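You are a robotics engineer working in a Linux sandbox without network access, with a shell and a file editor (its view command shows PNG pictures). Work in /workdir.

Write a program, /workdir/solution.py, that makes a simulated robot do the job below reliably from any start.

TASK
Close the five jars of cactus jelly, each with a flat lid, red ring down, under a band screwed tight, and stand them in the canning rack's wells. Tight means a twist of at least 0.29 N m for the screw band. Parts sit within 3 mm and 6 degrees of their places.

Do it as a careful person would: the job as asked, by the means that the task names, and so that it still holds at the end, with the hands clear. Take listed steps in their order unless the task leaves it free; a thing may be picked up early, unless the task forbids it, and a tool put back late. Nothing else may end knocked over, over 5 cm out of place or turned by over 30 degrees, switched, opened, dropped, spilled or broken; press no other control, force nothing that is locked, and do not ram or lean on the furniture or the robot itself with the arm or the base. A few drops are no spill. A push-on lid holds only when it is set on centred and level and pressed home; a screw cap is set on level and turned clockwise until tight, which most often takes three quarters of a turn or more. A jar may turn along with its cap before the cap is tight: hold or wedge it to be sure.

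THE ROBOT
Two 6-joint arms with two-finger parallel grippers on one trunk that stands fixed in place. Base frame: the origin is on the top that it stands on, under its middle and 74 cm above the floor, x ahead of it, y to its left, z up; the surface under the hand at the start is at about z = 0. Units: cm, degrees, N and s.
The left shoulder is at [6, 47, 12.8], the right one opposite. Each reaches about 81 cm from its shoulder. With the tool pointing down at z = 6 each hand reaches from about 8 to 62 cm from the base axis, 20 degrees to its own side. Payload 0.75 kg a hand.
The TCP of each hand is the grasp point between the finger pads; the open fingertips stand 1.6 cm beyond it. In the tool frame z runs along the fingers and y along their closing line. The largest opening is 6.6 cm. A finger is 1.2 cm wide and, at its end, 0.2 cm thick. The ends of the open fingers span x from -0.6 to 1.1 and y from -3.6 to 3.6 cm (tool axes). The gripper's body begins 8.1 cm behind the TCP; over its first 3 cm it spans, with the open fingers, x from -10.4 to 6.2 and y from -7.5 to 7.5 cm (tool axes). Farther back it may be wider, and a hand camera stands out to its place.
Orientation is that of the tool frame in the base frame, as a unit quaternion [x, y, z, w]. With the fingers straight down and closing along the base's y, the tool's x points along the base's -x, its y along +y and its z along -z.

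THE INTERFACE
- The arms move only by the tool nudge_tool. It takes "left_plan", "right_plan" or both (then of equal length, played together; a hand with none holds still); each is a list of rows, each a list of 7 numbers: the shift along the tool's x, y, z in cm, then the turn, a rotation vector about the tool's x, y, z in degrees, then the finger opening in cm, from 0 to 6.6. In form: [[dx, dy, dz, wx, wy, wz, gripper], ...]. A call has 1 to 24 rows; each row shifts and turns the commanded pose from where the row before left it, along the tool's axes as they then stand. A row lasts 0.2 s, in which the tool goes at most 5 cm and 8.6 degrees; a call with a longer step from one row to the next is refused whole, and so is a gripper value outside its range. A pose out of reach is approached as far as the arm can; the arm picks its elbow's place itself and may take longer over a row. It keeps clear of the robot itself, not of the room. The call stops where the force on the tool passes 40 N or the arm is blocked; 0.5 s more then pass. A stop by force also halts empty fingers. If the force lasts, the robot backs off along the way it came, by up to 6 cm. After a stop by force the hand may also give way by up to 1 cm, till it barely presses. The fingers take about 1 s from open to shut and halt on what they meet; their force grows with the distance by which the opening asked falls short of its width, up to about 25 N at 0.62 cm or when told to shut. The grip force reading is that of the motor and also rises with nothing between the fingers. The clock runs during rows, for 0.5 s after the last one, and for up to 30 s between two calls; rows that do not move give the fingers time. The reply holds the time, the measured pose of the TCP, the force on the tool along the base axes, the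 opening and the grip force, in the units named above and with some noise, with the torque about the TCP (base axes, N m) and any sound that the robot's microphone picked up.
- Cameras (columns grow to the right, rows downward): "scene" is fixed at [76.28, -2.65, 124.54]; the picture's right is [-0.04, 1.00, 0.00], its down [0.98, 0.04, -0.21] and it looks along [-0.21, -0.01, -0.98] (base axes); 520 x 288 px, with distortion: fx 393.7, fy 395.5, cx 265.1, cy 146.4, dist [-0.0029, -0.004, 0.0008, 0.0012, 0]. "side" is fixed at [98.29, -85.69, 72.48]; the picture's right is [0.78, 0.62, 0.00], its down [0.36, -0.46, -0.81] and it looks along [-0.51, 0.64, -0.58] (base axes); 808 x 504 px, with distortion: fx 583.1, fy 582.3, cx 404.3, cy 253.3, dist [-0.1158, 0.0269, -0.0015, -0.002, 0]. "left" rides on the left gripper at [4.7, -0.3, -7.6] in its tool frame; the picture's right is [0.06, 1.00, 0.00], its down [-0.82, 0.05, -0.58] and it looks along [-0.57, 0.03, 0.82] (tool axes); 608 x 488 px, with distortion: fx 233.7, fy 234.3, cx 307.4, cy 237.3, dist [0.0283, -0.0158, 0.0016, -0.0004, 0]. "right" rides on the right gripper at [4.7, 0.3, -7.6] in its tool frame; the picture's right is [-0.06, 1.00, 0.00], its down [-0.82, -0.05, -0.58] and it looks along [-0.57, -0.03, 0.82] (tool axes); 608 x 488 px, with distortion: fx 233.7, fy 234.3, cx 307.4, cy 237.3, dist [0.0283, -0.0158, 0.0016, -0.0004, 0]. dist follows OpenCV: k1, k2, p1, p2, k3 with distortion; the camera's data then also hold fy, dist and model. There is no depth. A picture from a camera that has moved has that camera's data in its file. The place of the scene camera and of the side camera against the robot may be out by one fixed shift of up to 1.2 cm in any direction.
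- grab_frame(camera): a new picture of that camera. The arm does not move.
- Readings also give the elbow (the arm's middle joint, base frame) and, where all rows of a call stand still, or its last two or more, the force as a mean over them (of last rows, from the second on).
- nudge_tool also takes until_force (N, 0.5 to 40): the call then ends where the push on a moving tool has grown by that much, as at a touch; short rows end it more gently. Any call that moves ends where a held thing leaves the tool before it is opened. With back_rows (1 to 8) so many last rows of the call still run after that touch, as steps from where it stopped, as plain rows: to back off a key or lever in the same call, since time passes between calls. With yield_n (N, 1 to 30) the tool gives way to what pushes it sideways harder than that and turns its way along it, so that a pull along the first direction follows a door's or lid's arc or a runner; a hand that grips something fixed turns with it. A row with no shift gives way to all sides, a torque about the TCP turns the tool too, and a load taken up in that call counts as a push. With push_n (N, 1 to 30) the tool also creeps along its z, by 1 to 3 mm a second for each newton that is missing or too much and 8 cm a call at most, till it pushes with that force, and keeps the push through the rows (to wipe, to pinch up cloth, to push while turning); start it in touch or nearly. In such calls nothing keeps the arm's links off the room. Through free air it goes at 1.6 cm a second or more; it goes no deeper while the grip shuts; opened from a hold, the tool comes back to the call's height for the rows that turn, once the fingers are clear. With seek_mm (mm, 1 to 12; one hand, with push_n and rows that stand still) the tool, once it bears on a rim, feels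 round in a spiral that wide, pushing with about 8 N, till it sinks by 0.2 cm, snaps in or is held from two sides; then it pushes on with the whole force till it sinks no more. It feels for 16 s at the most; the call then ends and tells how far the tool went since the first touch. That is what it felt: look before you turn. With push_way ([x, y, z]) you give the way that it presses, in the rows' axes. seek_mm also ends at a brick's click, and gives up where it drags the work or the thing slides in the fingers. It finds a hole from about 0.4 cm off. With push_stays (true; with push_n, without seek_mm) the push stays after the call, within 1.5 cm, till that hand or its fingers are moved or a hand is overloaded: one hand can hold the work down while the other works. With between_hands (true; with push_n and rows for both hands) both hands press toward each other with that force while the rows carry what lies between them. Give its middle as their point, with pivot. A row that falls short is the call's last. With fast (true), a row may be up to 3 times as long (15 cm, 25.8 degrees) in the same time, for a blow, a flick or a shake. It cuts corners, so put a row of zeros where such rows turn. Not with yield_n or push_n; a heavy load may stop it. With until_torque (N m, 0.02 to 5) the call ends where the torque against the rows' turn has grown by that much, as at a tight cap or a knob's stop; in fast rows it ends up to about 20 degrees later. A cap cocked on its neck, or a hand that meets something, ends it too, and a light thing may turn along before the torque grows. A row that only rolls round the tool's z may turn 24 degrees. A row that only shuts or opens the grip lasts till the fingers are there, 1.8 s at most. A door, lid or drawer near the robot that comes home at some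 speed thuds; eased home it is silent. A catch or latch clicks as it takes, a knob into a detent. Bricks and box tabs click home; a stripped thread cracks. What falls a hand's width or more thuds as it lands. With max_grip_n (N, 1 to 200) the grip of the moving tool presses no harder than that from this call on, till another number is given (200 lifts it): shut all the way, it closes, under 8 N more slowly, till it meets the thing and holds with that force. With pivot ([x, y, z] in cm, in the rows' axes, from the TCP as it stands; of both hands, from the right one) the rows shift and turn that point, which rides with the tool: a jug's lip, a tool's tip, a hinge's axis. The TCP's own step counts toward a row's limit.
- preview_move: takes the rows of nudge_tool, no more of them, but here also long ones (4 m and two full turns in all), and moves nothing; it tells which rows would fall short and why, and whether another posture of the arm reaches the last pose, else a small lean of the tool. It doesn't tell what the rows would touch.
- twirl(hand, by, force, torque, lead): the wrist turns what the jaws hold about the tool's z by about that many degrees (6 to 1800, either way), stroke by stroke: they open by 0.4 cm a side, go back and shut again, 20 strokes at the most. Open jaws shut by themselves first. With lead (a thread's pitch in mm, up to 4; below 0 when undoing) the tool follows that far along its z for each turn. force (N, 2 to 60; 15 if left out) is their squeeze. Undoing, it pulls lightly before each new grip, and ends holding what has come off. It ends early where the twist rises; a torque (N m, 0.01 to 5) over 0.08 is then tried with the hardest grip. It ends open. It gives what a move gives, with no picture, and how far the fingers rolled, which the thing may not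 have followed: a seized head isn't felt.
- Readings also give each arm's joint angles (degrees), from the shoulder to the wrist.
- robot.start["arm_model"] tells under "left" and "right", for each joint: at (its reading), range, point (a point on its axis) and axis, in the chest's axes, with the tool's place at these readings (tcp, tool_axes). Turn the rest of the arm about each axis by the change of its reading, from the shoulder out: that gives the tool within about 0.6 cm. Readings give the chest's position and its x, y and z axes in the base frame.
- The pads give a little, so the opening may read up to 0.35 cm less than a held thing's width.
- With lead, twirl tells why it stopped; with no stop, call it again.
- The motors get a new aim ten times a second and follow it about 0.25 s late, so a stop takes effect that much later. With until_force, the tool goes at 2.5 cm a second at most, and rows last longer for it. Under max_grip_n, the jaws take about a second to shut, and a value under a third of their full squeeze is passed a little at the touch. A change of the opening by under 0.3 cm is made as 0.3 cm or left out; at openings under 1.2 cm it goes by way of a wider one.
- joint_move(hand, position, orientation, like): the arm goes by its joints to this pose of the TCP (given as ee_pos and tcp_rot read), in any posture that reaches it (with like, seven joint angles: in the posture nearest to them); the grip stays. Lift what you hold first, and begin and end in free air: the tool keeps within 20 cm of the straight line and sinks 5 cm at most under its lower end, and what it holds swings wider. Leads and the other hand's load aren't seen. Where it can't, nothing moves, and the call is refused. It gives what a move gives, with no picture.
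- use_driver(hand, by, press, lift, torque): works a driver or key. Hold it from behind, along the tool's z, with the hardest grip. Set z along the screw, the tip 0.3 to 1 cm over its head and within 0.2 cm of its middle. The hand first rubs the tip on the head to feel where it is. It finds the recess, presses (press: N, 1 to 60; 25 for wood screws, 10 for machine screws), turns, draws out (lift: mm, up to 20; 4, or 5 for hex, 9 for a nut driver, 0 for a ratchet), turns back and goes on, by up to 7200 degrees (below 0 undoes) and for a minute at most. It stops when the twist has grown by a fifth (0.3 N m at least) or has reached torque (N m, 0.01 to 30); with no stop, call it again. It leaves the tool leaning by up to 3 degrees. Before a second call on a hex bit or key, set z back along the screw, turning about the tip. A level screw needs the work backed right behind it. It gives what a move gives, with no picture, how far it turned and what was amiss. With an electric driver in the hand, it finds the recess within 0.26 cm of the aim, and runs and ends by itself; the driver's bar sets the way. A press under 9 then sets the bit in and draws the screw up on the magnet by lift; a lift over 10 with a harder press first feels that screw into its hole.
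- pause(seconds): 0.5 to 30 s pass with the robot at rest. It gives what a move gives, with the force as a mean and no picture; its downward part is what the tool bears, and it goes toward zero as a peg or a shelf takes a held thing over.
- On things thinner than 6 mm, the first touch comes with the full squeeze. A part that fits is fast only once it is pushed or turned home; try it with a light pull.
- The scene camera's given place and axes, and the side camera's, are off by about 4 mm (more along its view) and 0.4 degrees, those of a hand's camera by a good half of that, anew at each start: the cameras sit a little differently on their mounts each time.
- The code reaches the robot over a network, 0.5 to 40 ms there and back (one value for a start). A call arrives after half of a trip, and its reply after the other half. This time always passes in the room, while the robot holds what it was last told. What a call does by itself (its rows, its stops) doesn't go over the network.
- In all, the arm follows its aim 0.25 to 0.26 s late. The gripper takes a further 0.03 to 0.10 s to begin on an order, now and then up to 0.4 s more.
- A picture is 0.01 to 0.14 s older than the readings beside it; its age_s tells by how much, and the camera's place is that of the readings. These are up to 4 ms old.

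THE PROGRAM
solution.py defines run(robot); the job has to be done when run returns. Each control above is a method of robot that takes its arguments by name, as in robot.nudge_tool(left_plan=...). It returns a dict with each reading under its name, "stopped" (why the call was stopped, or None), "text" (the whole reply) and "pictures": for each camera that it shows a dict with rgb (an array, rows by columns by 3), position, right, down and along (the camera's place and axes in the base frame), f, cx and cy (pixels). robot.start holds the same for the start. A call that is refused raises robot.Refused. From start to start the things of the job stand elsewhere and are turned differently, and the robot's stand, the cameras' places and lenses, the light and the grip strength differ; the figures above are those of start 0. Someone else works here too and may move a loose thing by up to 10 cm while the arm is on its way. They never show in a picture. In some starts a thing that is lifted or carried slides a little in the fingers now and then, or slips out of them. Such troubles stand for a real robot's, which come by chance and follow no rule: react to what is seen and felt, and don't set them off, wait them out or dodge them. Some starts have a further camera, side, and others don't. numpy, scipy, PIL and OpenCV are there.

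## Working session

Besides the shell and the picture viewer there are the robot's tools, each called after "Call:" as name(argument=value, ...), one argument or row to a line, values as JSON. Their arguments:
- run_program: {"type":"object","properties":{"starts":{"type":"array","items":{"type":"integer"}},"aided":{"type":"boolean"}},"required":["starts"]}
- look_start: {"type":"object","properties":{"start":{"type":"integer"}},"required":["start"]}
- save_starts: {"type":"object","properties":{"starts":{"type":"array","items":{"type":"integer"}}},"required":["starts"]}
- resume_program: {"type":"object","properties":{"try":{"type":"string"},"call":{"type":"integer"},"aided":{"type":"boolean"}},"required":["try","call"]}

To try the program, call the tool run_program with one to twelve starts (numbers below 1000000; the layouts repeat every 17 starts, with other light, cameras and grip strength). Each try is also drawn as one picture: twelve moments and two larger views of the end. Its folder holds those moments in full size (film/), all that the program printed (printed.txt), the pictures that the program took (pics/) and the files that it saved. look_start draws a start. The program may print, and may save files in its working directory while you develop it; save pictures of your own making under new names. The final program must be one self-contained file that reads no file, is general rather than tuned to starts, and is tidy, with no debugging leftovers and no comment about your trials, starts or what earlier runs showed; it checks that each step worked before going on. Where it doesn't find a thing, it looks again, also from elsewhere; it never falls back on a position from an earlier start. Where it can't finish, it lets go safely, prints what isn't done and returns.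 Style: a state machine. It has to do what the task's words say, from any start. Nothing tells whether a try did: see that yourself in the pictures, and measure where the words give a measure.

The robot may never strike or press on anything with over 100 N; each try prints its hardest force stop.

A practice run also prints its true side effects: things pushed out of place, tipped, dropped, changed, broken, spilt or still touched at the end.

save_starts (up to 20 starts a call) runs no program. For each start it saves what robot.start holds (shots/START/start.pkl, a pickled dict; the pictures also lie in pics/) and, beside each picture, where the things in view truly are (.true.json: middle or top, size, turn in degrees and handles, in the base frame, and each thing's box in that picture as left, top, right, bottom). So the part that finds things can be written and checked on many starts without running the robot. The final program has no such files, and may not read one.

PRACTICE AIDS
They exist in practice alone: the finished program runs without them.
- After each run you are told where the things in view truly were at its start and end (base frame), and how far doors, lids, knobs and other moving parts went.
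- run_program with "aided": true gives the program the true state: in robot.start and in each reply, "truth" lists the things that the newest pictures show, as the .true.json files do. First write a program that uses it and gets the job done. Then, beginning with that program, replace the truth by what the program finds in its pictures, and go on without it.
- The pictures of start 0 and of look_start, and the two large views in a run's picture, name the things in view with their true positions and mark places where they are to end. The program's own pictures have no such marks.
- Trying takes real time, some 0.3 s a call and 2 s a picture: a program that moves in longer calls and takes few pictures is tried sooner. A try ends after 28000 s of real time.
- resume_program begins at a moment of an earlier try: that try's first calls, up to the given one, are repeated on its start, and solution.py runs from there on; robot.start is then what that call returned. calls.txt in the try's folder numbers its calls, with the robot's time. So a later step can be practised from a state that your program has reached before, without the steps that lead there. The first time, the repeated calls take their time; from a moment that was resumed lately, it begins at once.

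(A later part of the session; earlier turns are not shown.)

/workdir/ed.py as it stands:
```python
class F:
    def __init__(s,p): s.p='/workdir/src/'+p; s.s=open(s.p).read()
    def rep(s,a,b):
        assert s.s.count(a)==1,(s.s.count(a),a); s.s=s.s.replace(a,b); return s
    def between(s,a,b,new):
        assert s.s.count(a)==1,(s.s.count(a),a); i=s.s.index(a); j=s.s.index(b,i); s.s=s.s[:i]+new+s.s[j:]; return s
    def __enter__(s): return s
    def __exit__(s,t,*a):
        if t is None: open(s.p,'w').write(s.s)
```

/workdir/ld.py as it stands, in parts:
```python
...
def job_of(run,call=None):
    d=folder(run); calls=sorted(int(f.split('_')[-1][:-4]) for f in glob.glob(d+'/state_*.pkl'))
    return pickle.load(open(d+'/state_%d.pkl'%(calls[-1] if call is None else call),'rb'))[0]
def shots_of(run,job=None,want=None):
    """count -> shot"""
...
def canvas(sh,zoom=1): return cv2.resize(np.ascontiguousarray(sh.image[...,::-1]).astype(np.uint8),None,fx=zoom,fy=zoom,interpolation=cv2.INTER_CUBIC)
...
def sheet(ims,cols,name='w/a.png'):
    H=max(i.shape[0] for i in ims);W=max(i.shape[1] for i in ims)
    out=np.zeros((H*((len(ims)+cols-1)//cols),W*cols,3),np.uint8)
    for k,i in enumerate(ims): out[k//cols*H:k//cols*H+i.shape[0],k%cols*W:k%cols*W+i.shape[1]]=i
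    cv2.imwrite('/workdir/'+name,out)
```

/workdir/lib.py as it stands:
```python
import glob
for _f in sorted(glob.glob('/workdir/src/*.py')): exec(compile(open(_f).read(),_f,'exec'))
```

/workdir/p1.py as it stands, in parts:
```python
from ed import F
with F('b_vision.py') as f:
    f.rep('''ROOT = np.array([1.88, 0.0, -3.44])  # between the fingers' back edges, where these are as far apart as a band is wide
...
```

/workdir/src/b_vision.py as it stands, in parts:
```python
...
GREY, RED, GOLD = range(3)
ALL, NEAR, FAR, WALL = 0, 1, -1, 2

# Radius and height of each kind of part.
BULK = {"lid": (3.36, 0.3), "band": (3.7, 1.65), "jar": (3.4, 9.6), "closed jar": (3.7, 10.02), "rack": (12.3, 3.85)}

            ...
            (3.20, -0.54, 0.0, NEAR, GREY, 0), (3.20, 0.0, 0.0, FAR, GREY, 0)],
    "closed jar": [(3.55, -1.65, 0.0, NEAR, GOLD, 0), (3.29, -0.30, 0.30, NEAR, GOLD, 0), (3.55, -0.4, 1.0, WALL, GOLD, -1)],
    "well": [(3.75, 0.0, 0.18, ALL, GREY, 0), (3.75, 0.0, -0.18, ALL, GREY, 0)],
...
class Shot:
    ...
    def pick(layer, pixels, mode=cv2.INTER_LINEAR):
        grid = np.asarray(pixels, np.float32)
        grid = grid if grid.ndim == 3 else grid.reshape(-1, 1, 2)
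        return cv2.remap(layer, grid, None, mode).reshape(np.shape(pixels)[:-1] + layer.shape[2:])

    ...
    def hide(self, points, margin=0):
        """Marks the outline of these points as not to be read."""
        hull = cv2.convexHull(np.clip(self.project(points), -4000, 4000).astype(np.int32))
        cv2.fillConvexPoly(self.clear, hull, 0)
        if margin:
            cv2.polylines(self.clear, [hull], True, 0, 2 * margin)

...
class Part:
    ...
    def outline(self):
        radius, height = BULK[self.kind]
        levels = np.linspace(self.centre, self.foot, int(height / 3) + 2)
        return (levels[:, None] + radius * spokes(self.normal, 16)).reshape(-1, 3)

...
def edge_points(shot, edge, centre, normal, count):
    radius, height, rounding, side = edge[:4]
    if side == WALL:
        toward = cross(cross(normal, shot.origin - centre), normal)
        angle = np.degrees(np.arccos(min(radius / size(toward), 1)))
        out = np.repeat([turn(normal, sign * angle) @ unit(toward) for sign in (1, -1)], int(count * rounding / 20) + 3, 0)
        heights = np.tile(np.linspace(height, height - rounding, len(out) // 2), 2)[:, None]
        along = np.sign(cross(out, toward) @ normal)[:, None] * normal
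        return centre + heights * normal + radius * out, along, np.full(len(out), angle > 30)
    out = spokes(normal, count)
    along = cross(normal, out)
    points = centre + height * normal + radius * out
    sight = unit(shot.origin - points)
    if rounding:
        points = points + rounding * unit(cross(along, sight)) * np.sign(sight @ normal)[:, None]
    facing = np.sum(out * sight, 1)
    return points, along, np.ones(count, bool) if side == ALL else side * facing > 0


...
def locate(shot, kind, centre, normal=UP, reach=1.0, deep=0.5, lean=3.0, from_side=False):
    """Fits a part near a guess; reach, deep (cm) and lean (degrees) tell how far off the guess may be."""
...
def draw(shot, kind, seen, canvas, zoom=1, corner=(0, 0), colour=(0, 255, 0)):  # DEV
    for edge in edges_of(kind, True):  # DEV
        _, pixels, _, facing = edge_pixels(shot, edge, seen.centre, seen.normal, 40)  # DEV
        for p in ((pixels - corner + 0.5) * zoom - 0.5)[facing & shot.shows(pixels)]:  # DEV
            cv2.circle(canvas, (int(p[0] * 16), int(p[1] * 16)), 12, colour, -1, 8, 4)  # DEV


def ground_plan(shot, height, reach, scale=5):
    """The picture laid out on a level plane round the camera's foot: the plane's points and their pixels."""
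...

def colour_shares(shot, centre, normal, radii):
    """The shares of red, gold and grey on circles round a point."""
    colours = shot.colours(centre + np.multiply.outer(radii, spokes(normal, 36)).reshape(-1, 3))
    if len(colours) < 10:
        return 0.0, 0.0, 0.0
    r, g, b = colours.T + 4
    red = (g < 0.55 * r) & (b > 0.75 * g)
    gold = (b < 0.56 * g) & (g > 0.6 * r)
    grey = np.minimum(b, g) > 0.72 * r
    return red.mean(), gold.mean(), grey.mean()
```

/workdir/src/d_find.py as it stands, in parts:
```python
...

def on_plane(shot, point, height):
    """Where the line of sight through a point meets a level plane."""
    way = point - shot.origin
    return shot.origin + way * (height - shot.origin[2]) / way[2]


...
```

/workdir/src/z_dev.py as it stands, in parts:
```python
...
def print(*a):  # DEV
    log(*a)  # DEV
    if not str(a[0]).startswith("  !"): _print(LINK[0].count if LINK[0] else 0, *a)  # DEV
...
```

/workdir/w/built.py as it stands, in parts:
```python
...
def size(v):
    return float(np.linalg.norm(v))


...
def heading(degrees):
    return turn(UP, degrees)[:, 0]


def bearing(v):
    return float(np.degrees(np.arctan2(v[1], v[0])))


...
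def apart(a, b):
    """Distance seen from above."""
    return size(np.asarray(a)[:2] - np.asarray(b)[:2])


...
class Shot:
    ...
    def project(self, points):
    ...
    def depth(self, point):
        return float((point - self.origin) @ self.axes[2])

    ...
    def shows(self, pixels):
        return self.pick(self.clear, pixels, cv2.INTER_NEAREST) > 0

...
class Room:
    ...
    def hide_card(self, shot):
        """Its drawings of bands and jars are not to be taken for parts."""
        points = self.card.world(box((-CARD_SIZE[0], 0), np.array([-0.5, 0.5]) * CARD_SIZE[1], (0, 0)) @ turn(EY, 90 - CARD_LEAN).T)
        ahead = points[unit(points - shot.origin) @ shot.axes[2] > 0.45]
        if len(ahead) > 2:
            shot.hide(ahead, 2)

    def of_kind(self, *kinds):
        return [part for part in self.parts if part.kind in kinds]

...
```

```bash
cd /workdir; cat t22.py ld.py t37.py t35.py; ls runs/058_start0 runs/058_start0/pics | head -70
```

```text
from ld import *
import sys
ims=[]
for spec in sys.argv[2:]:
    run,calls=spec.split(':'); S=shots_of(run,None,lambda c,h:str(c) in calls.split(','))
    for c in calls.split(','):
        sh=S[int(c)]; im=canvas(sh)
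        if sh.held: draw(sh,sh.held.kind,sh.held.moved(*sh.tool),im)
        cv2.putText(im,run+':'+c,(3,14),0,0.5,(0,255,0),1); ims.append(im)
sheet(ims,int(sys.argv[1]))
from lib import *; import builtins; print=builtins.print
import glob,json,os
def folder(run): return sorted(glob.glob('/workdir/runs/%s*'%run))[0]
def job_of(run,call=None):
    d=folder(run); calls=sorted(int(f.split('_')[-1][:-4]) for f in glob.glob(d+'/state_*.pkl'))
    return pickle.load(open(d+'/state_%d.pkl'%(calls[-1] if call is None else call),'rb'))[0]
def shots_of(run,job=None,want=None):
    """count -> shot"""
    d=folder(run); out={}
    pics=[f for f in sorted(glob.glob(d+'/pics/*.png'),key=lambda f:int(os.path.basename(f).split('_')[0])) if not os.path.basename(f).startswith('000_')]
    grabs=[int(l.split()[0]) for l in open(d+'/calls.txt') if 'grab_frame' in l][-len(pics):]
    by=dict(zip(grabs,pics))
    for count,hand,origin,axes,tool,q,width,focal,middle,dist,held in pickle.load(open(d+'/shots.pkl','rb')):
        if count not in by or want and not want(count,held): continue
        f=by[count]; assert hand in f,(f,hand)
        sh=Shot(dict(rgb=cv2.imread(f)[...,::-1],position=origin,right=axes[0],down=axes[1],along=axes[2],f=focal[0],fy=focal[1],cx=middle[0],cy=middle[1],dist=dist))
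        sh.tool,sh.q,sh.hand,sh.width,sh.file=tool,q,hand,width,f; sh.held=held and Part(*held)
        sh.hide_fingers(*tool,width)
        if job: getattr(job,hand).place(sh)
        out[count]=sh
    return out
def canvas(sh,zoom=1): return cv2.resize(np.ascontiguousarray(sh.image[...,::-1]).astype(np.uint8),None,fx=zoom,fy=zoom,interpolation=cv2.INTER_CUBIC)
def dots(im,sh,pts,zoom=1,col=(0,255,0)):
    for p in (sh.project(pts)+.5)*zoom-.5:
        if np.abs(p).max()<5000: cv2.circle(im,(int(p[0]*16),int(p[1]*16)),20,col,-1,8,4)
def sheet(ims,cols,name='w/a.png'):
    H=max(i.shape[0] for i in ims);W=max(i.shape[1] for i in ims)
    out=np.zeros((H*((len(ims)+cols-1)//cols),W*cols,3),np.uint8)
    for k,i in enumerate(ims): out[k//cols*H:k//cols*H+i.shape[0],k%cols*W:k%cols*W+i.shape[1]]=i
    cv2.imwrite('/workdir/'+name,out)
from t35 import *
d=float(sys.argv[1]); G=np.array([0.88+0.2*d,0,1.56-d])
def best(job,arm,foot,pitch,offs=(0,10,-10,20,-20)):
    out=[]
    for off in offs:
        r=attitude(arm.facing(foot)+off,pitch); drop=max((r@(G-[0.88,0,1.56]))[2],0)
        qs=[arm.posture(G,foot+h*UP,r) for h in (8.4,10.02+drop+1.0)]
        if all(q is not None for q in qs): out.append((min(job.room.card_distance(arm.bulk(q)) for q in qs),off,qs[0]))
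    return max(out,key=lambda o:min(o[0],3)-0.01*abs(o[1])) if out else None
def layout(n):
    job,s,tr=setup(n); room=job.room
    t=[t for t in (tr['things'] if isinstance(tr,dict) else tr) if 'rack' in t['name']][0]
    room.shift(at_height(t['centre'],0)-room.rack.origin); room.rack=Spot(*t['centre'][:2],t['yaw']+18)
    return job,s,tr
if __name__=='__main__':
  for n in range(17):
    job,s,tr=layout(n); room=job.room
    st=room.mat.world(np.array([3.8,3.8,1.0])-np.array([*MAT_SIZE,0])/2)
    st2=room.mat.world(np.array([8.8,3.8,1.0])-np.array([*MAT_SIZE,0])/2)
    for name,foot in [('st',st),('s5',st2)]+[('w%d'%k,at_height(w,0.8)) for k,w in enumerate(wells_of(room.rack))]:
        if apart(foot,job.right.shoulder)<64: continue
        line='L%-2d %s '%(n,name)
        for arm in job.arms:
            line+=' | %s %.0f '%(arm.hand[0],apart(foot,arm.shoulder))
            for pitch in (55,65,75,85):
                if arm is job.left and name[0]=='s': continue
                b=best(job,arm,foot,pitch); line+=' %11s'%('-' if b is None else '%.1f/%d/%d'%(min(b[0],9),b[1],b[2][4]))
        print(line)
from ld import *
import sys
class R: pass
def setup(n):
    s=pickle.load(open('shots/%d/start.pkl'%n,'rb')); robot=R(); robot.start=s
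    job=Job(robot)
    tr=json.load(open(glob.glob('shots/%d/pics/*scene*.true.json'%n)[0]))
    return job,s,tr
if __name__=='__main__':
  job,s,tr=setup(0); print([t for t in (tr['things'] if isinstance(tr,dict) else tr) if 'rack' in t['name']])
  job=job_of('062_start1',314); arm=job.right
  G=np.array([1.88,0,-3.44]); c=np.array([39.48,10.06,11.31]); r=attitude(arm.facing(c),55)
  for h in (4.5,0,-1.8):
    q=arm.posture(G,c+h*UP,r); print(q, job.room.card_distance(arm.bulk(q)))
  print(job.room.card.origin,job.room.card.yaw)
runs/058_start0:
calls.txt
film
film.png
log.txt
pics
printed.txt
shots.pkl
solution.py
state_0.pkl
state_65.pkl

runs/058_start0/pics:
000_left.json
000_left.png
000_right.json
000_right.png
000_scene.json
000_scene.png
000_side.json
000_side.png
004_scene.json
004_scene.png
006_left.json
006_left.png
009_left.json
009_left.png
011_left.json
011_left.png
014_left.json
014_left.png
016_left.json
016_left.png
019_left.json
019_left.png
021_left.json
021_left.png
024_left.json
024_left.png
028_left.json
028_left.png
031_left.json
031_left.png
033_left.json
033_left.png
037_right.json
037_right.png
040_right.json
040_right.png
042_right.json
042_right.png
045_right.json
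045_right.png
047_right.json
047_right.png
050_right.json
050_right.png
052_right.json
052_right.png
055_right.json
055_right.png
059_right.json
059_right.png
062_right.json
062_right.png
064_right.json
064_right.png
068_right.json
068_right.png
070_right.json
```

```bash
cd /workdir; cat > t50.py <<'EOF'
from ld import *
ims=[]
for n in (0,4,7,11,15):
    f=glob.glob('/workdir/runs/058_start%d/pics/00[1-9]_scene.png'%n)[0]
    im=cv2.imread(f); im=cv2.resize(im[30:288,0:260],None,fx=2,fy=2,interpolation=cv2.INTER_CUBIC)
    cv2.putText(im,str(n),(3,20),0,0.8,(0,255,0),2); ims.append(im)
sheet(ims,3)
EOF
python t50.py
```

```text
(no output)
```

View /workdir/w/a.png

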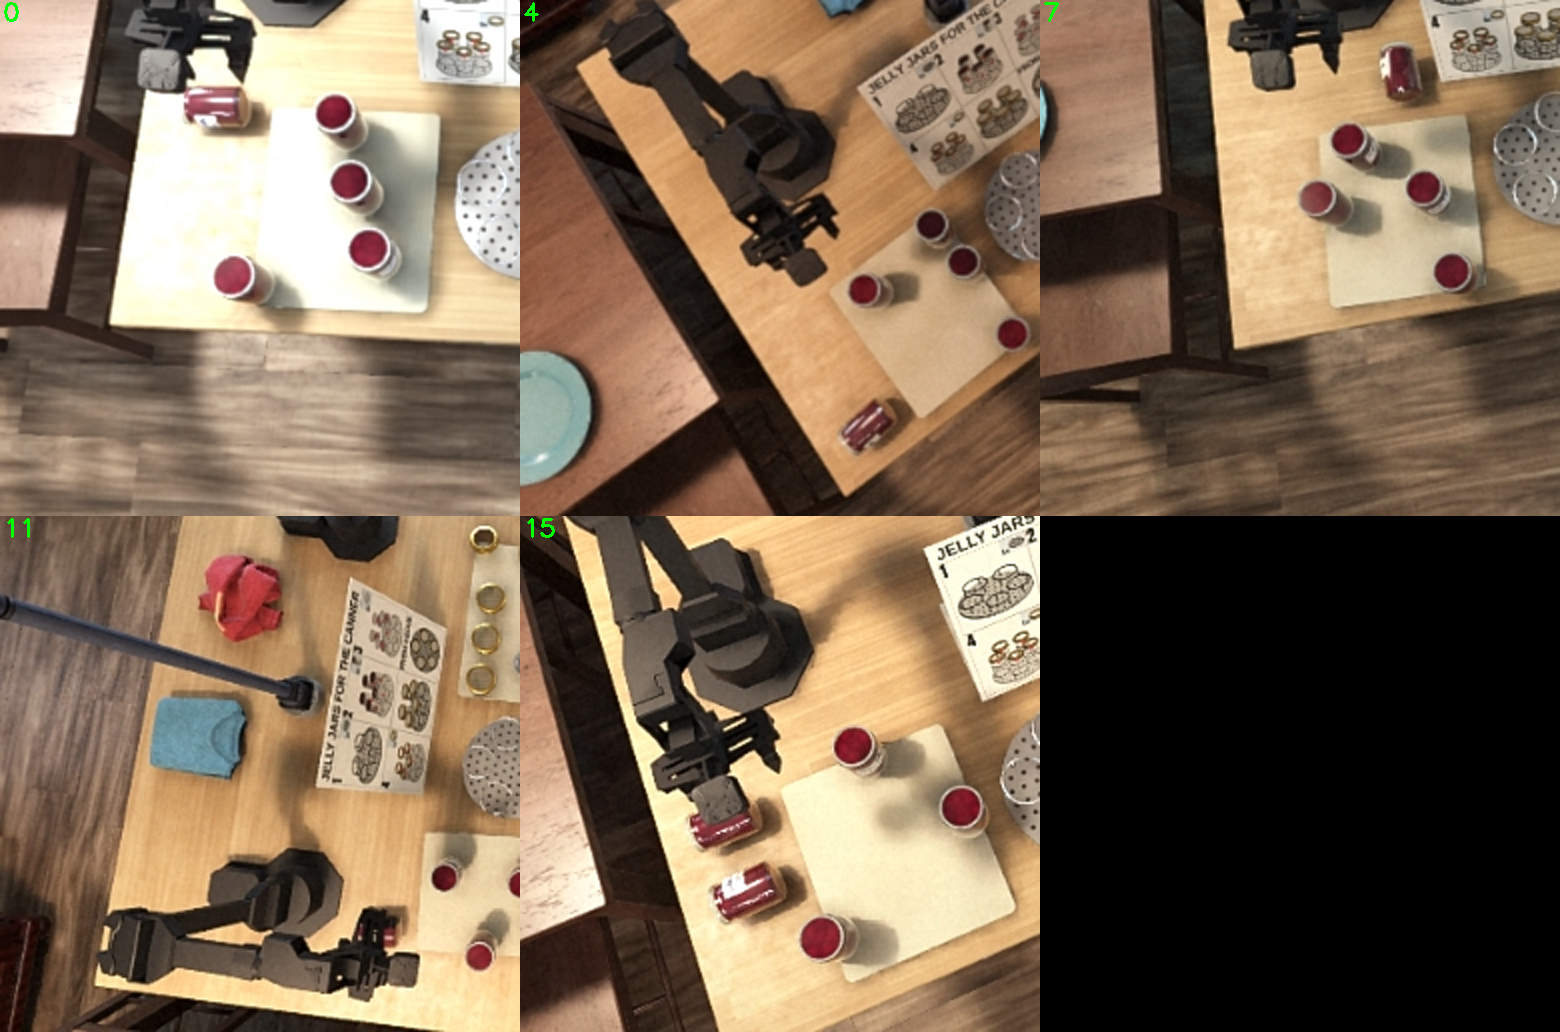

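```bash
cd /workdir; cat > t51.py <<'EOF'
from ld import *
LY={0:[(32.1,-56.2)],4:[(64.4,-62.7)],7:[(28.3,-37.9)],11:[(27.3,-53)],15:[(44.9,-58.4),(33.1,-58.5)]}
if __name__=='__main__':
  ims=[]
  for n,ps in LY.items():
    run='058_start%d'%n
    run=[d for d in glob.glob('runs/058_start*') if d.endswith('start%d'%n)][0].split('/')[1]+'/'
    job=job_of(run); S=shots_of(run,job)
    best=[]
    for c,sh in S.items():
        if sh.hand!='right': continue
        p=np.array([*ps[0],3.4]); px=sh.project(p)
        if sh.depth(p)>3 and 40<px[0]<570 and 40<px[1]<450 and sh.shows(px[None])[0]: best.append((size(p-sh.origin),c))
    print(n,[(round(d),c) for d,c in sorted(best)])
    for d,c in sorted(best)[:2]:
        im=canvas(S[c]); cv2.putText(im,'%d:%d'%(n,c),(3,14),0,0.5,(0,255,0),1); ims.append(im)
  sheet(ims[:9],3)
EOF
python t51.py
```

```text
Traceback (most recent call last):
  File "/workdir/t51.py", line 8, in <module>
    job=job_of(run); S=shots_of(run,job)
  File "/workdir/ld.py", line 6, in job_of
    return pickle.load(open(d+'/state_%d.pkl'%(calls[-1] if call is None else call),'rb'))[0]
                                               ~~~~~^^^^
IndexError: list index out of range
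```

View /workdir/w/a.png

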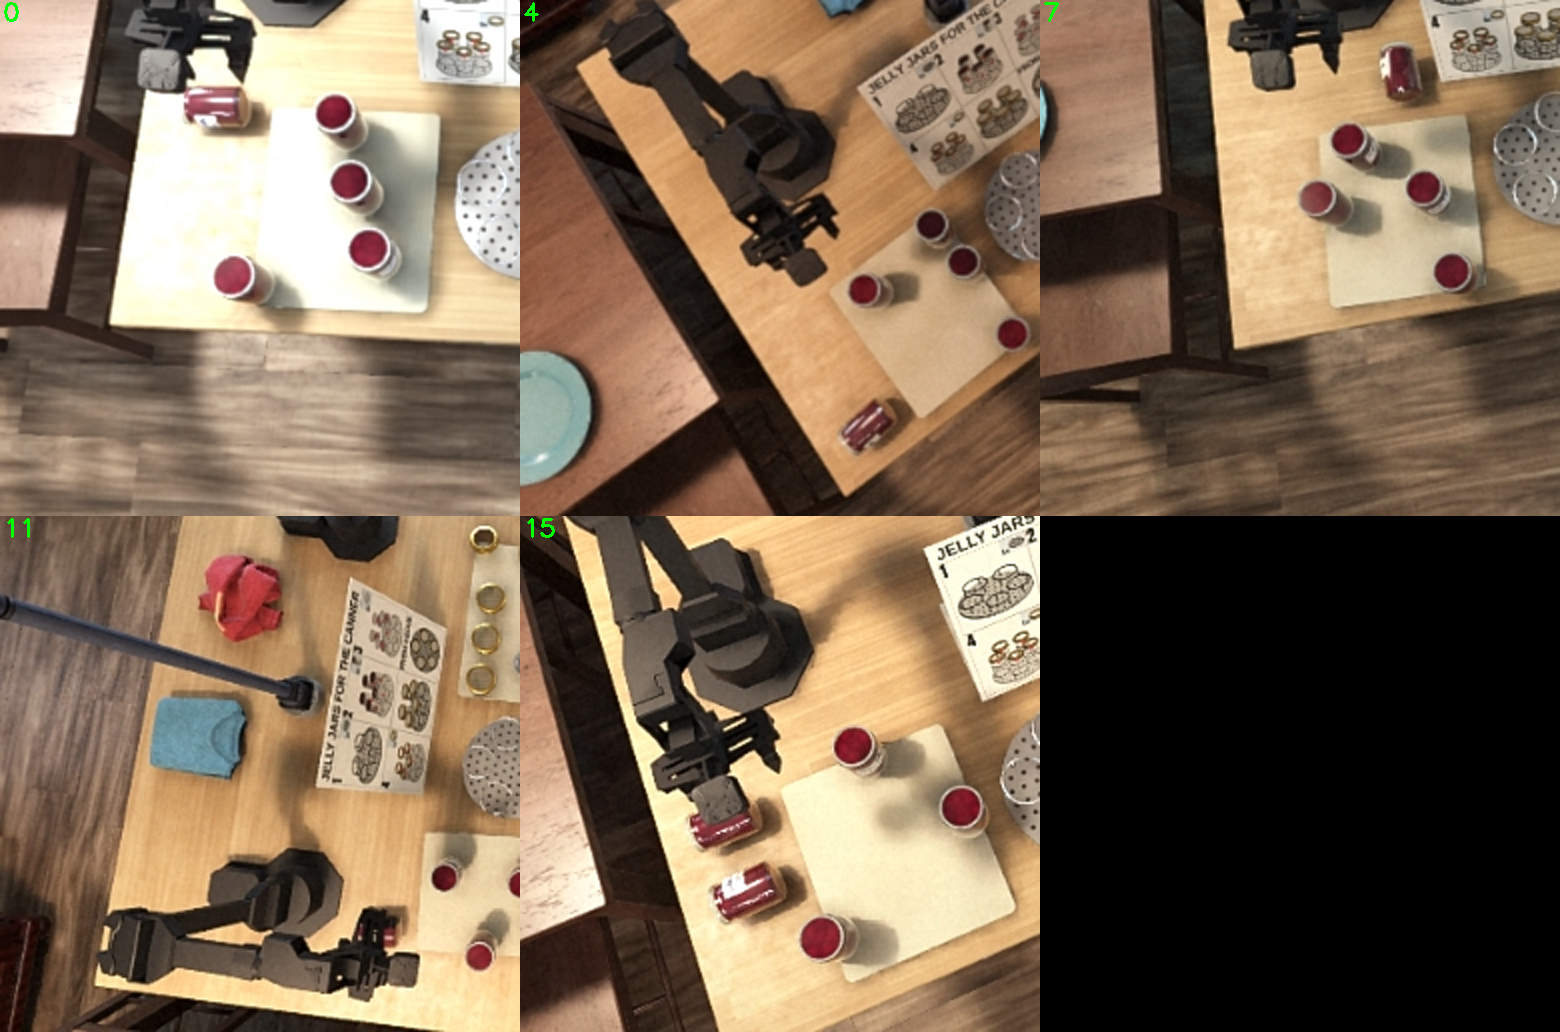

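```bash
cd /workdir; sed -i "s|def folder(run): return .*|def folder(run): return '/workdir/runs/'+run if os.path.isdir('/workdir/runs/'+run) else sorted(glob.glob('/workdir/runs/%s*'%run))[0]|" ld.py; sed -i "/run=\[d for d/d" t51.py; python t51.py && echo ok
```

```text
0 [(17, 69), (17, 71), (23, 67), (38, 35), (40, 41), (42, 33), (44, 31)]
4 [(17, 69), (18, 71), (24, 67), (33, 55), (33, 63), (40, 53), (41, 37), (41, 33), (41, 35), (43, 61), (44, 46), (45, 29), (49, 31), (49, 59)]
7 [(17, 71), (17, 69), (23, 67), (32, 43), (37, 41), (38, 33)]
11 [(17, 77), (17, 75), (23, 73), (39, 42), (42, 34), (42, 32)]
15 [(17, 71), (17, 69), (22, 77), (23, 75), (24, 67), (28, 63), (30, 73), (34, 61), (36, 46), (38, 29), (40, 33)]
ok
```

View /workdir/w/a.png

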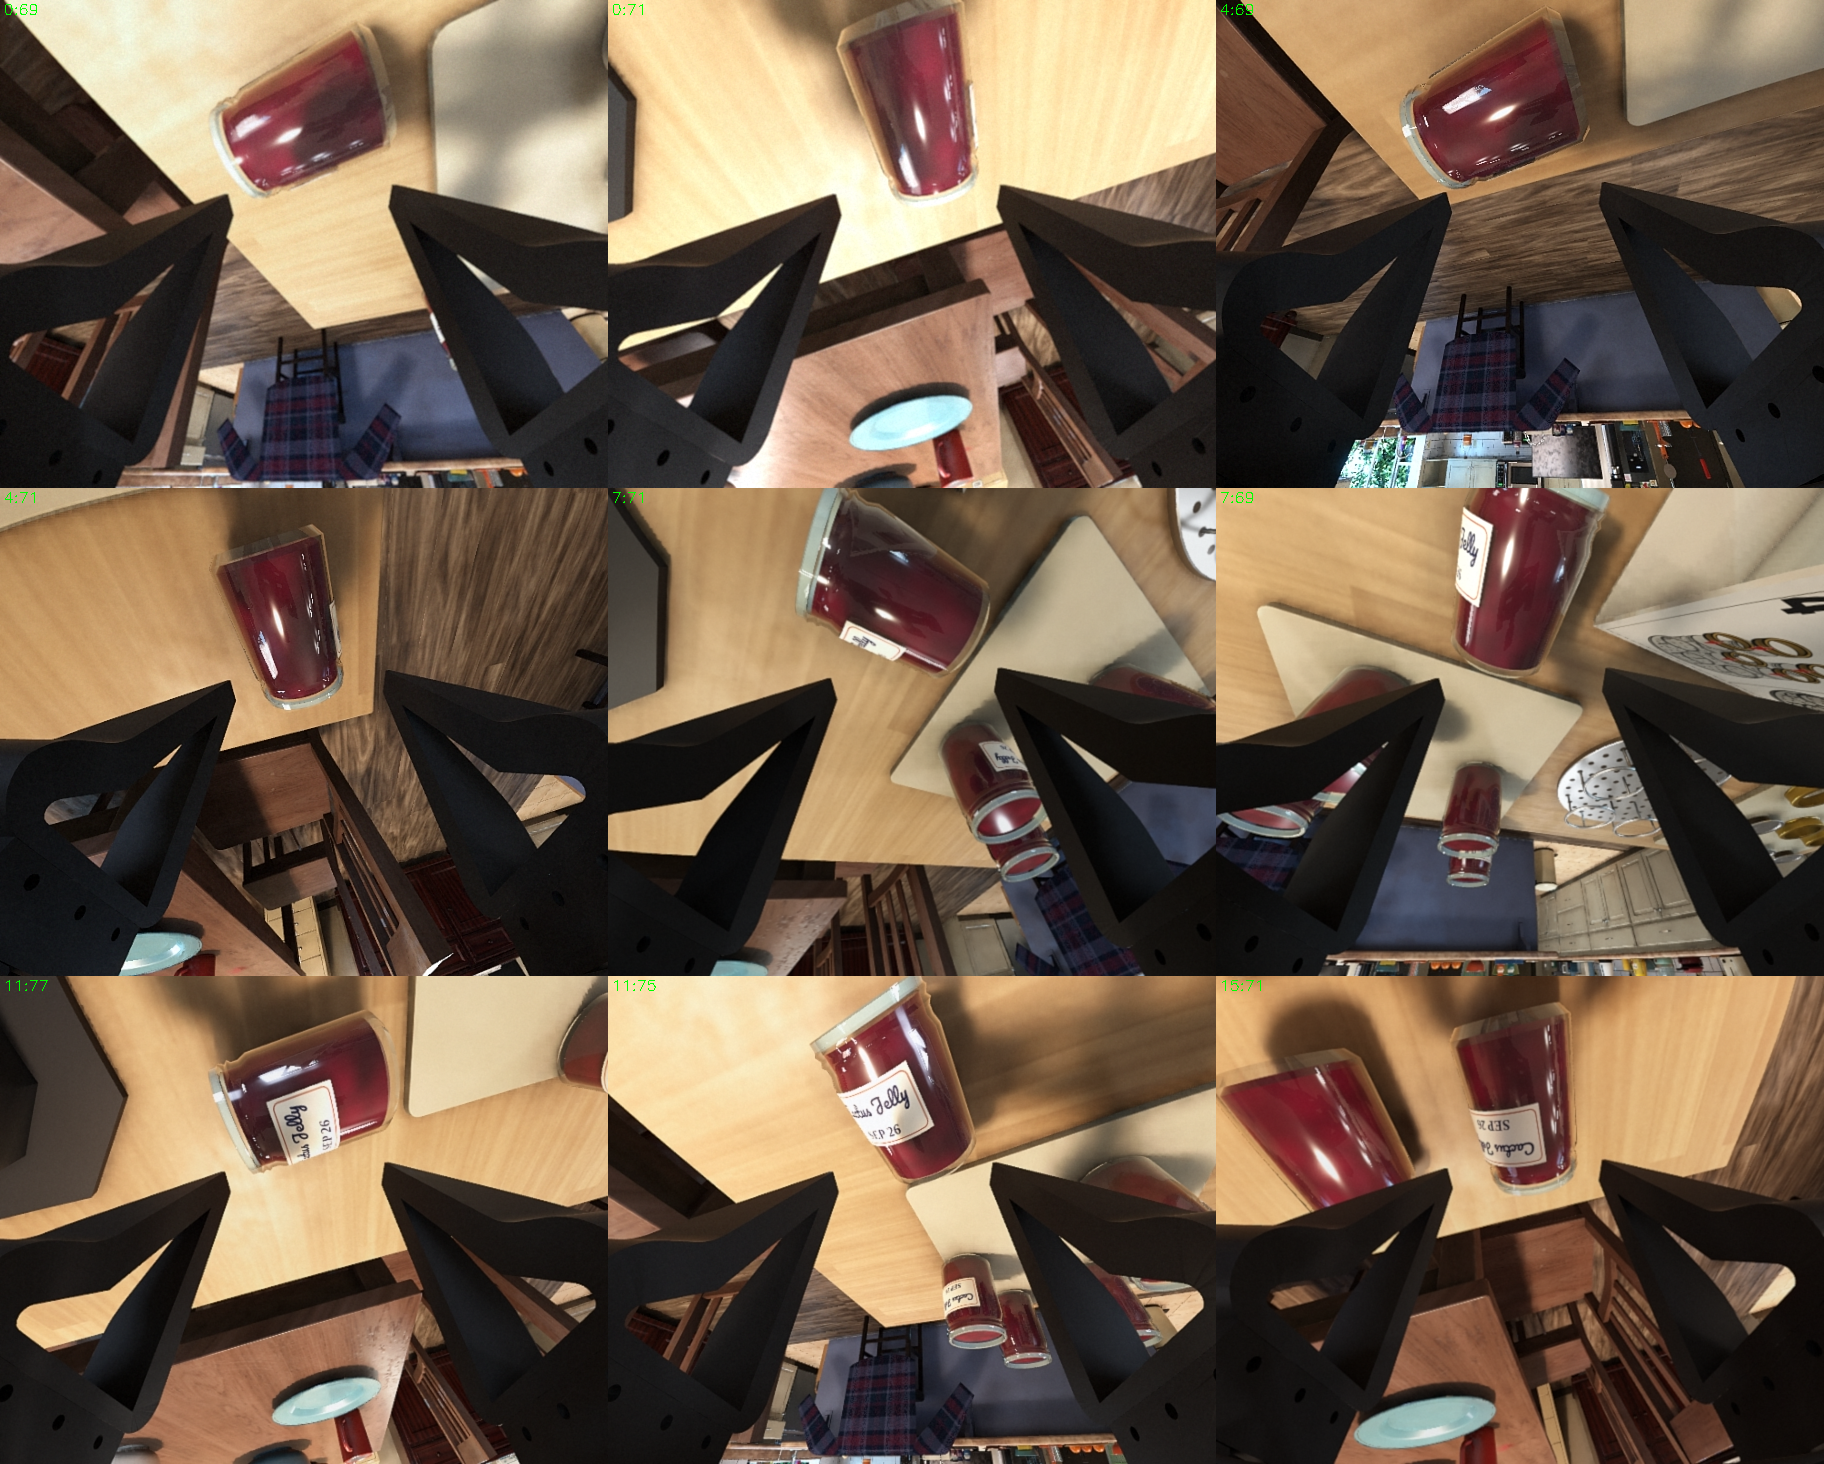

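```bash
cd /workdir; cat > p.py <<'EOF'
from ed import F
with F('b_vision.py') as f:
    f.rep('ALL, NEAR, FAR, WALL = 0, 1, -1, 2','ALL, NEAR, FAR, WALL, FOOT = 0, 1, -1, 2, 3')
    f.rep('''BULK = {"lid": (3.36, 0.3), "band": (3.7, 1.65), "jar": (3.4, 9.6), "closed jar": (3.7, 10.02), "rack": (12.3, 3.85)}''',
'''BULK = {"lid": (3.36, 0.3), "band": (3.7, 1.65), "jar": (3.4, 9.6), "lying jar": (3.4, 9.6), "closed jar": (3.7, 10.02),
        "rack": (12.3, 3.85)}''')
    f.rep('''    "closed jar": [(3.55''','''    "lying jar": [(3.1, -2.6, 6.0, WALL, RED, -1), (3.41, -2.6, 6.0, WALL, GREY, 0), (3.1, -8.85, 0.0, FOOT, RED, -1),
                  (3.2, -0.54, 0.0, NEAR, RED, 0), (3.2, 0.0, 0.0, NEAR, GREY, 0)],
    "closed jar": [(3.55''')
    f.rep('''    facing = np.sum(out * sight, 1)
''','''    facing = np.sum(out * sight, 1) * (sight @ normal if side == FOOT else 1)
''')
with F('d_find.py') as f:
    f.rep('''def on_plane(''','''def lying_jars_in(shot):
    """Red patches are tried as jars on their sides, with the mouth every way."""
    radius, height = BULK["lying jar"]
    points, pixels = ground_plan(shot, radius, 26, 2)
    redness = cv2.GaussianBlur(np.float32(is_red(shot.pick(shot.image, pixels)) & shot.shows(pixels)), (0, 0), 5)
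    found = []
    for middle in points[(redness == cv2.dilate(redness, np.ones((13, 13)))) & (redness > 0.35)]:
        fits = [locate(shot, "lying jar", middle + height / 2 * heading(yaw), heading(yaw), 2.5, 1.0, 12.0) for yaw in range(0, 360, 20)]
        found.append(max(fits, key=lambda fit: fit.quality * fit.shown))
    return [jar for jar in found if jar.quality > 0.0 and jar.shown > 0.0]


def on_plane(''')
with F('b_vision.py') as f:
    f.rep('''def colour_shares(''','''def is_red(colours):
    r, g, b = np.moveaxis(colours + 4, -1, 0)
    return (g < 0.55 * r) & (b > 0.75 * g)


def colour_shares(''')
    f.rep('''    red = (g < 0.55 * r) & (b > 0.75 * g)
''','')
    f.rep('return red.mean(), gold','return is_red(colours).mean(), gold')
EOF
python p.py; cat > t52.py <<'EOF'
from ld import *
from t51 import LY
import sys
ims=[]
for n,ps in LY.items():
    run='058_start%d'%n
    job=job_of(run); S=shots_of(run,job)
    for c,sh in S.items():
        if sh.hand!='right': continue
        job.room.hide_card(sh)
        if len(sys.argv)<2:
            for j in job.room.of_kind('jar'): sh.hide(j.outline(),3)
        t=time.time(); found=lying_jars_in(sh)
        for j in found:
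            mid=(j.centre+j.foot)/2; d=min(apart(mid,p) for p in ps)
            print(n,c,'T' if d<3 else '   F',mid,'head %.0f lean %.1f q %.2f %.2f dist %.0f'%(bearing(j.normal),j.lean,j.quality,j.shown,size(mid-sh.origin)),'%.1f'%(time.time()-t))
        if found and c>=67:
            im=canvas(sh)
            for j in found: draw(sh,'lying jar',j,im)
            cv2.putText(im,'%d:%d'%(n,c),(3,14),0,0.5,(0,255,0),1); ims.append(im[:280])
sheet(ims,3)
EOF
OMP_NUM_THREADS=1 python t52.py
```

```text
0 33 T [ 31.53 -57.81   0.82] head -87 lean 95.0 q 0.50 1.00 dist 46 0.5
0 35    F [ 30.99 -59.62  -0.39] head 100 lean 91.5 q 0.30 1.00 dist 43 0.5
0 41 T [ 31.71 -57.51   0.91] head -88 lean 96.0 q 0.50 0.75 dist 43 0.5
0 67 T [ 33.18 -56.4    1.71] head -80 lean 97.4 q 0.34 1.00 dist 25 0.6
4 29 T [ 64.91 -63.98   0.61] head -86 lean 84.3 q 0.56 0.79 dist 48 0.4
4 33 T [ 64.35 -64.75   1.01] head -84 lean 87.5 q 0.53 0.95 dist 44 0.5
4 35    F [ 65.36 -66.59   0.33] head -78 lean 98.7 q 0.47 1.00 dist 46 0.4
4 37    F [ 64.41 -68.08   2.39] head -79 lean 92.1 q 0.27 1.00 dist 44 0.5
4 39 T [ 63.47 -63.64   2.82] head -82 lean 92.5 q 0.68 0.59 dist 40 0.5
4 46 T [ 63.91 -64.01   2.7 ] head -76 lean 95.9 q 0.62 1.00 dist 45 0.4
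4 53 T [ 63.73 -64.16   2.52] head 100 lean 85.2 q 0.53 1.00 dist 41 0.5
4 55 T [ 63.56 -63.76   2.35] head -83 lean 94.2 q 0.60 0.69 dist 34 0.5
4 63 T [ 63.3  -63.57   2.9 ] head 94 lean 91.5 q 0.72 0.69 dist 33 0.5
4 69 T [ 63.59 -63.68   2.59] head 98 lean 84.8 q 0.45 1.00 dist 17 0.8
7 39 T [ 25.89 -37.14  -0.3 ] head 1 lean 90.0 q 0.62 0.49 dist 38 0.6
7 43 T [ 27.42 -38.34   3.49] head 1 lean 89.0 q 0.44 0.91 dist 32 0.5
7 67 T [ 27.83 -38.44   2.24] head -179 lean 87.1 q 0.45 1.00 dist 24 0.5
7 69 T [ 27.39 -38.47   2.61] head 2 lean 86.0 q 0.39 0.87 dist 17 0.7
7 71 T [ 27.04 -38.29   3.37] head 1 lean 93.5 q 0.45 0.97 dist 16 0.7
11 32 T [ 27.14 -53.77   2.33] head -173 lean 90.1 q 0.61 1.00 dist 43 0.5
11 34 T [ 26.89 -53.31   2.46] head -175 lean 93.7 q 0.60 0.62 dist 43 0.4
11 36 T [ 27.27 -53.36   3.11] head -171 lean 93.8 q 0.67 0.60 dist 37 0.5
11 42 T [ 27.29 -53.45   3.04] head -167 lean 99.5 q 0.55 0.94 dist 40 0.5
11 73 T [ 29.84 -54.39   3.67] head 94 lean 92.6 q 0.24 1.00 dist 24 0.5
11 75    F [ 30.69 -53.01   2.65] head 1 lean 89.3 q 0.23 1.00 dist 19 0.6
15 29 T [ 44.8  -59.13   1.37] head -86 lean 99.6 q 0.35 1.00 dist 41 0.5
15 33 T [ 31.91 -59.97   0.93] head -88 lean 89.6 q 0.49 1.00 dist 46 0.9
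15 33 T [ 44.27 -60.27   0.51] head -90 lean 90.4 q 0.52 1.00 dist 44 0.9
15 35    F [ 31.19 -62.39  -0.9 ] head 99 lean 91.7 q 0.31 1.00 dist 45 0.5
15 41 T [ 32.56 -58.81   2.66] head -94 lean 94.4 q 0.52 0.66 dist 41 0.5
15 46 T [ 46.18 -60.7    0.18] head -82 lean 94.5 q 0.38 1.00 dist 40 0.5
15 61 T [ 33.04 -59.55   1.74] head 96 lean 87.1 q 0.44 0.56 dist 33 0.6
15 63 T [ 44.63 -58.56   2.95] head -84 lean 93.4 q 0.35 0.87 dist 29 0.5
15 69 T [ 44.44 -58.6    3.17] head 94 lean 91.6 q 0.47 0.57 dist 17 0.8
15 73 T [ 33.46 -58.58   2.22] head -85 lean 95.2 q 0.45 1.00 dist 25 1.0
15 73 T [ 46.6  -59.23   1.79] head 91 lean 91.6 q 0.52 0.81 dist 33 1.0
```

View /workdir/w/a.png

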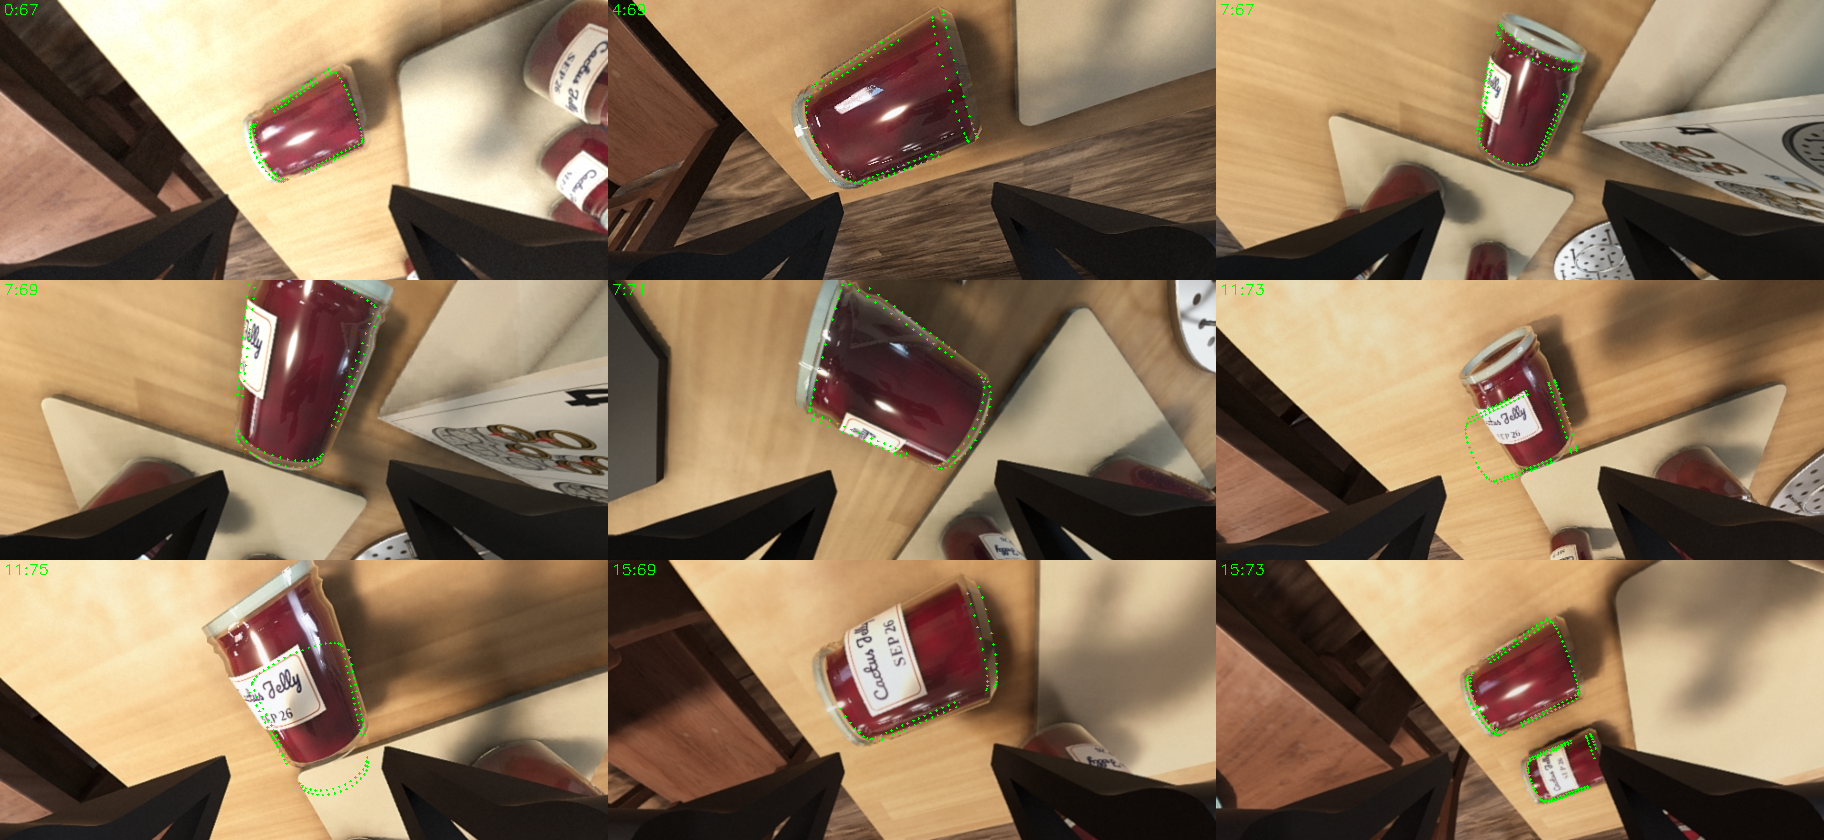

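```bash
cd /workdir; cat > t53.py <<'EOF'
from ld import *
from t51 import LY
ims=[]
for n,c in ((4,69),(11,77),(0,71),(7,71)):
    run='058_start%d'%n
    job=job_of(run); sh=shots_of(run,job)[c]
    p=sh.project(np.array([*LY[n][0],3.4])).astype(int); x0=max(p[0]-130,0); y0=max(p[1]-110,0)
    im=canvas(sh)[y0:y0+220,x0:x0+260]; m=is_red(sh.image)[y0:y0+220,x0:x0+260]
    im=cv2.resize(im,None,fx=3,fy=3,interpolation=cv2.INTER_CUBIC)
    cs,_=cv2.findContours(cv2.resize(np.uint8(m),None,fx=3,fy=3,interpolation=cv2.INTER_NEAREST),cv2.RETR_EXTERNAL,cv2.CHAIN_APPROX_NONE)
    cv2.drawContours(im,cs,-1,(0,255,0),1); ims.append(im)
sheet(ims,2)
EOF
python t53.py
```

```text
(no output)
```

View /workdir/w/a.png

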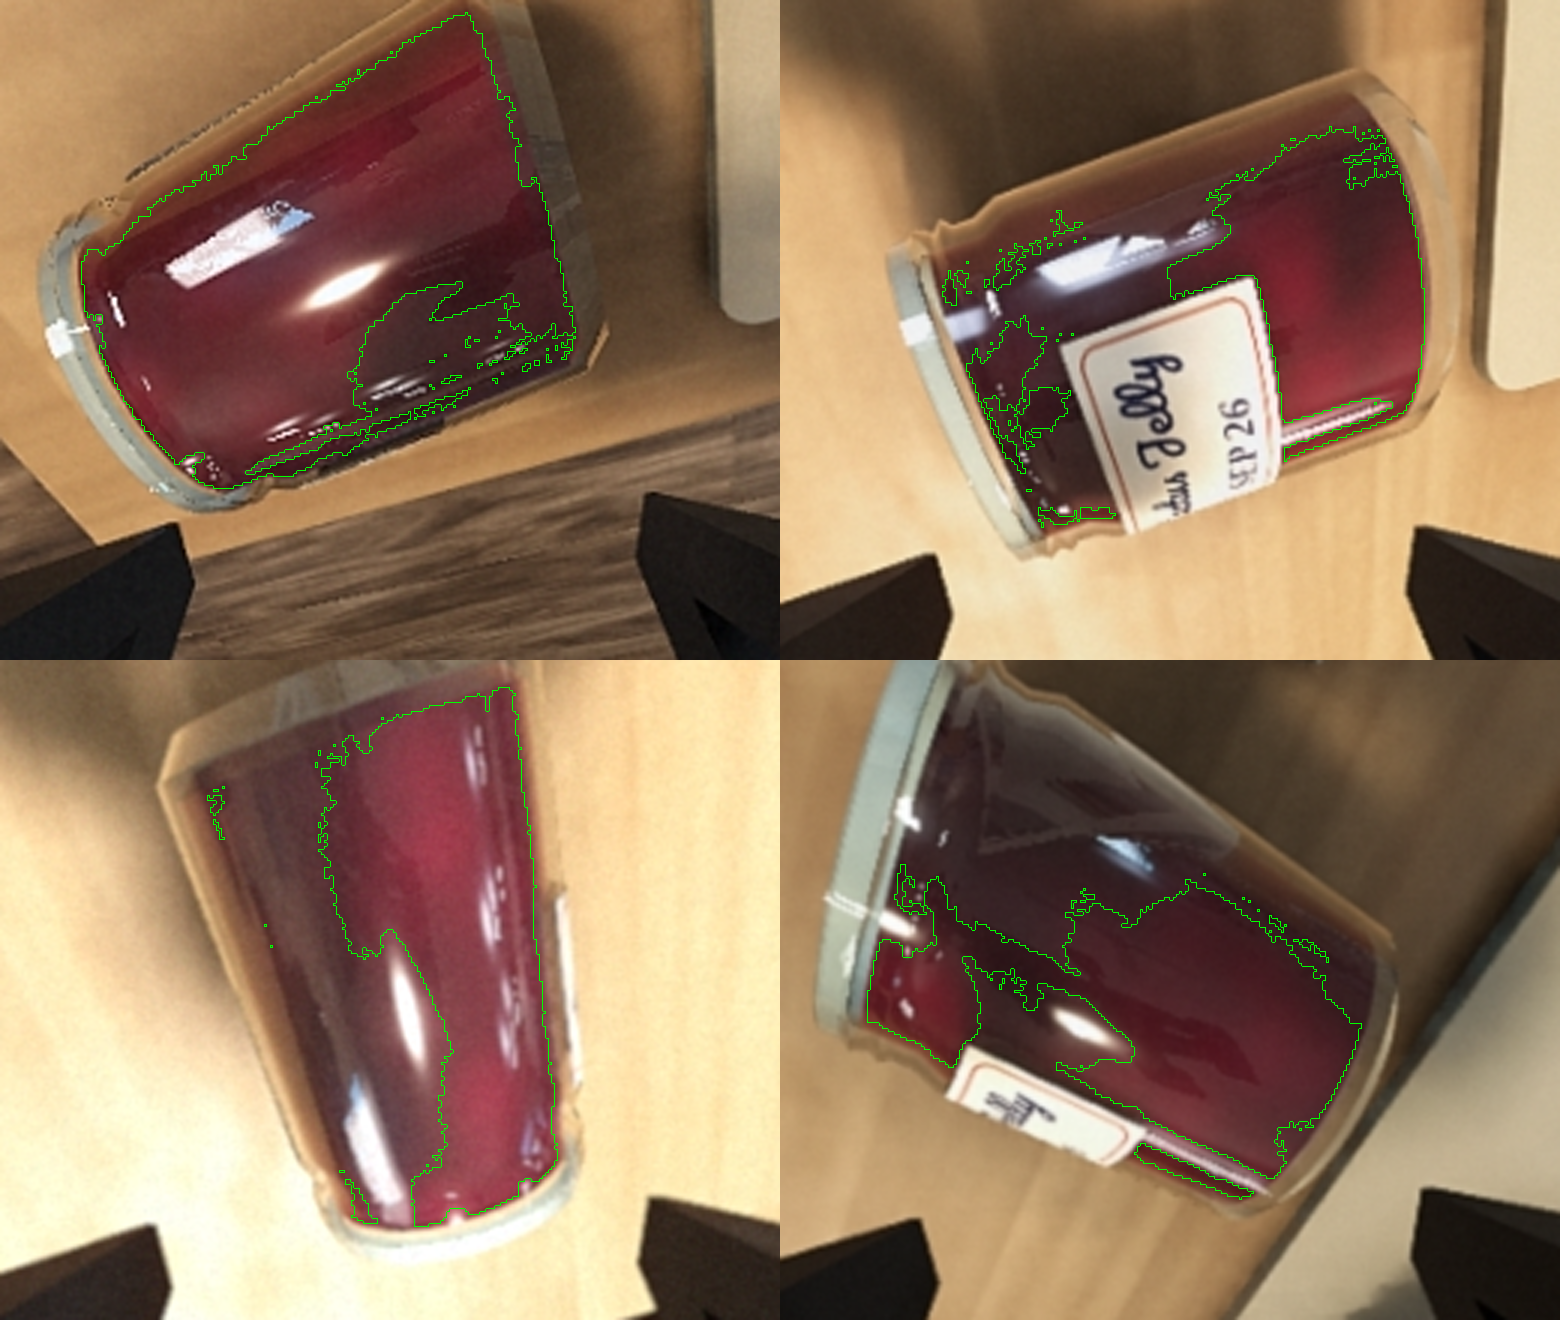

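```bash
cd /workdir; cat > t53.py <<'EOF'
from ld import *
from t51 import LY
ims=[]
for n,c in ((4,69),(11,77),(0,71),(7,71),(15,73),(11,73)):
    run='058_start%d'%n
    job=job_of(run); sh=shots_of(run,job)[c]
    r,g,b=np.moveaxis(cv2.GaussianBlur(sh.image,(0,0),0.8),2,0)
    P=(r+b-2*g)/(r+b+2*g+60)
    im=cv2.applyColorMap(np.uint8(np.clip((P+0.1)/0.4,0,1)*255),cv2.COLORMAP_JET)
    ims.append(im[:300])
sheet(ims,3)
EOF
python t53.py
```

```text
(no output)
```

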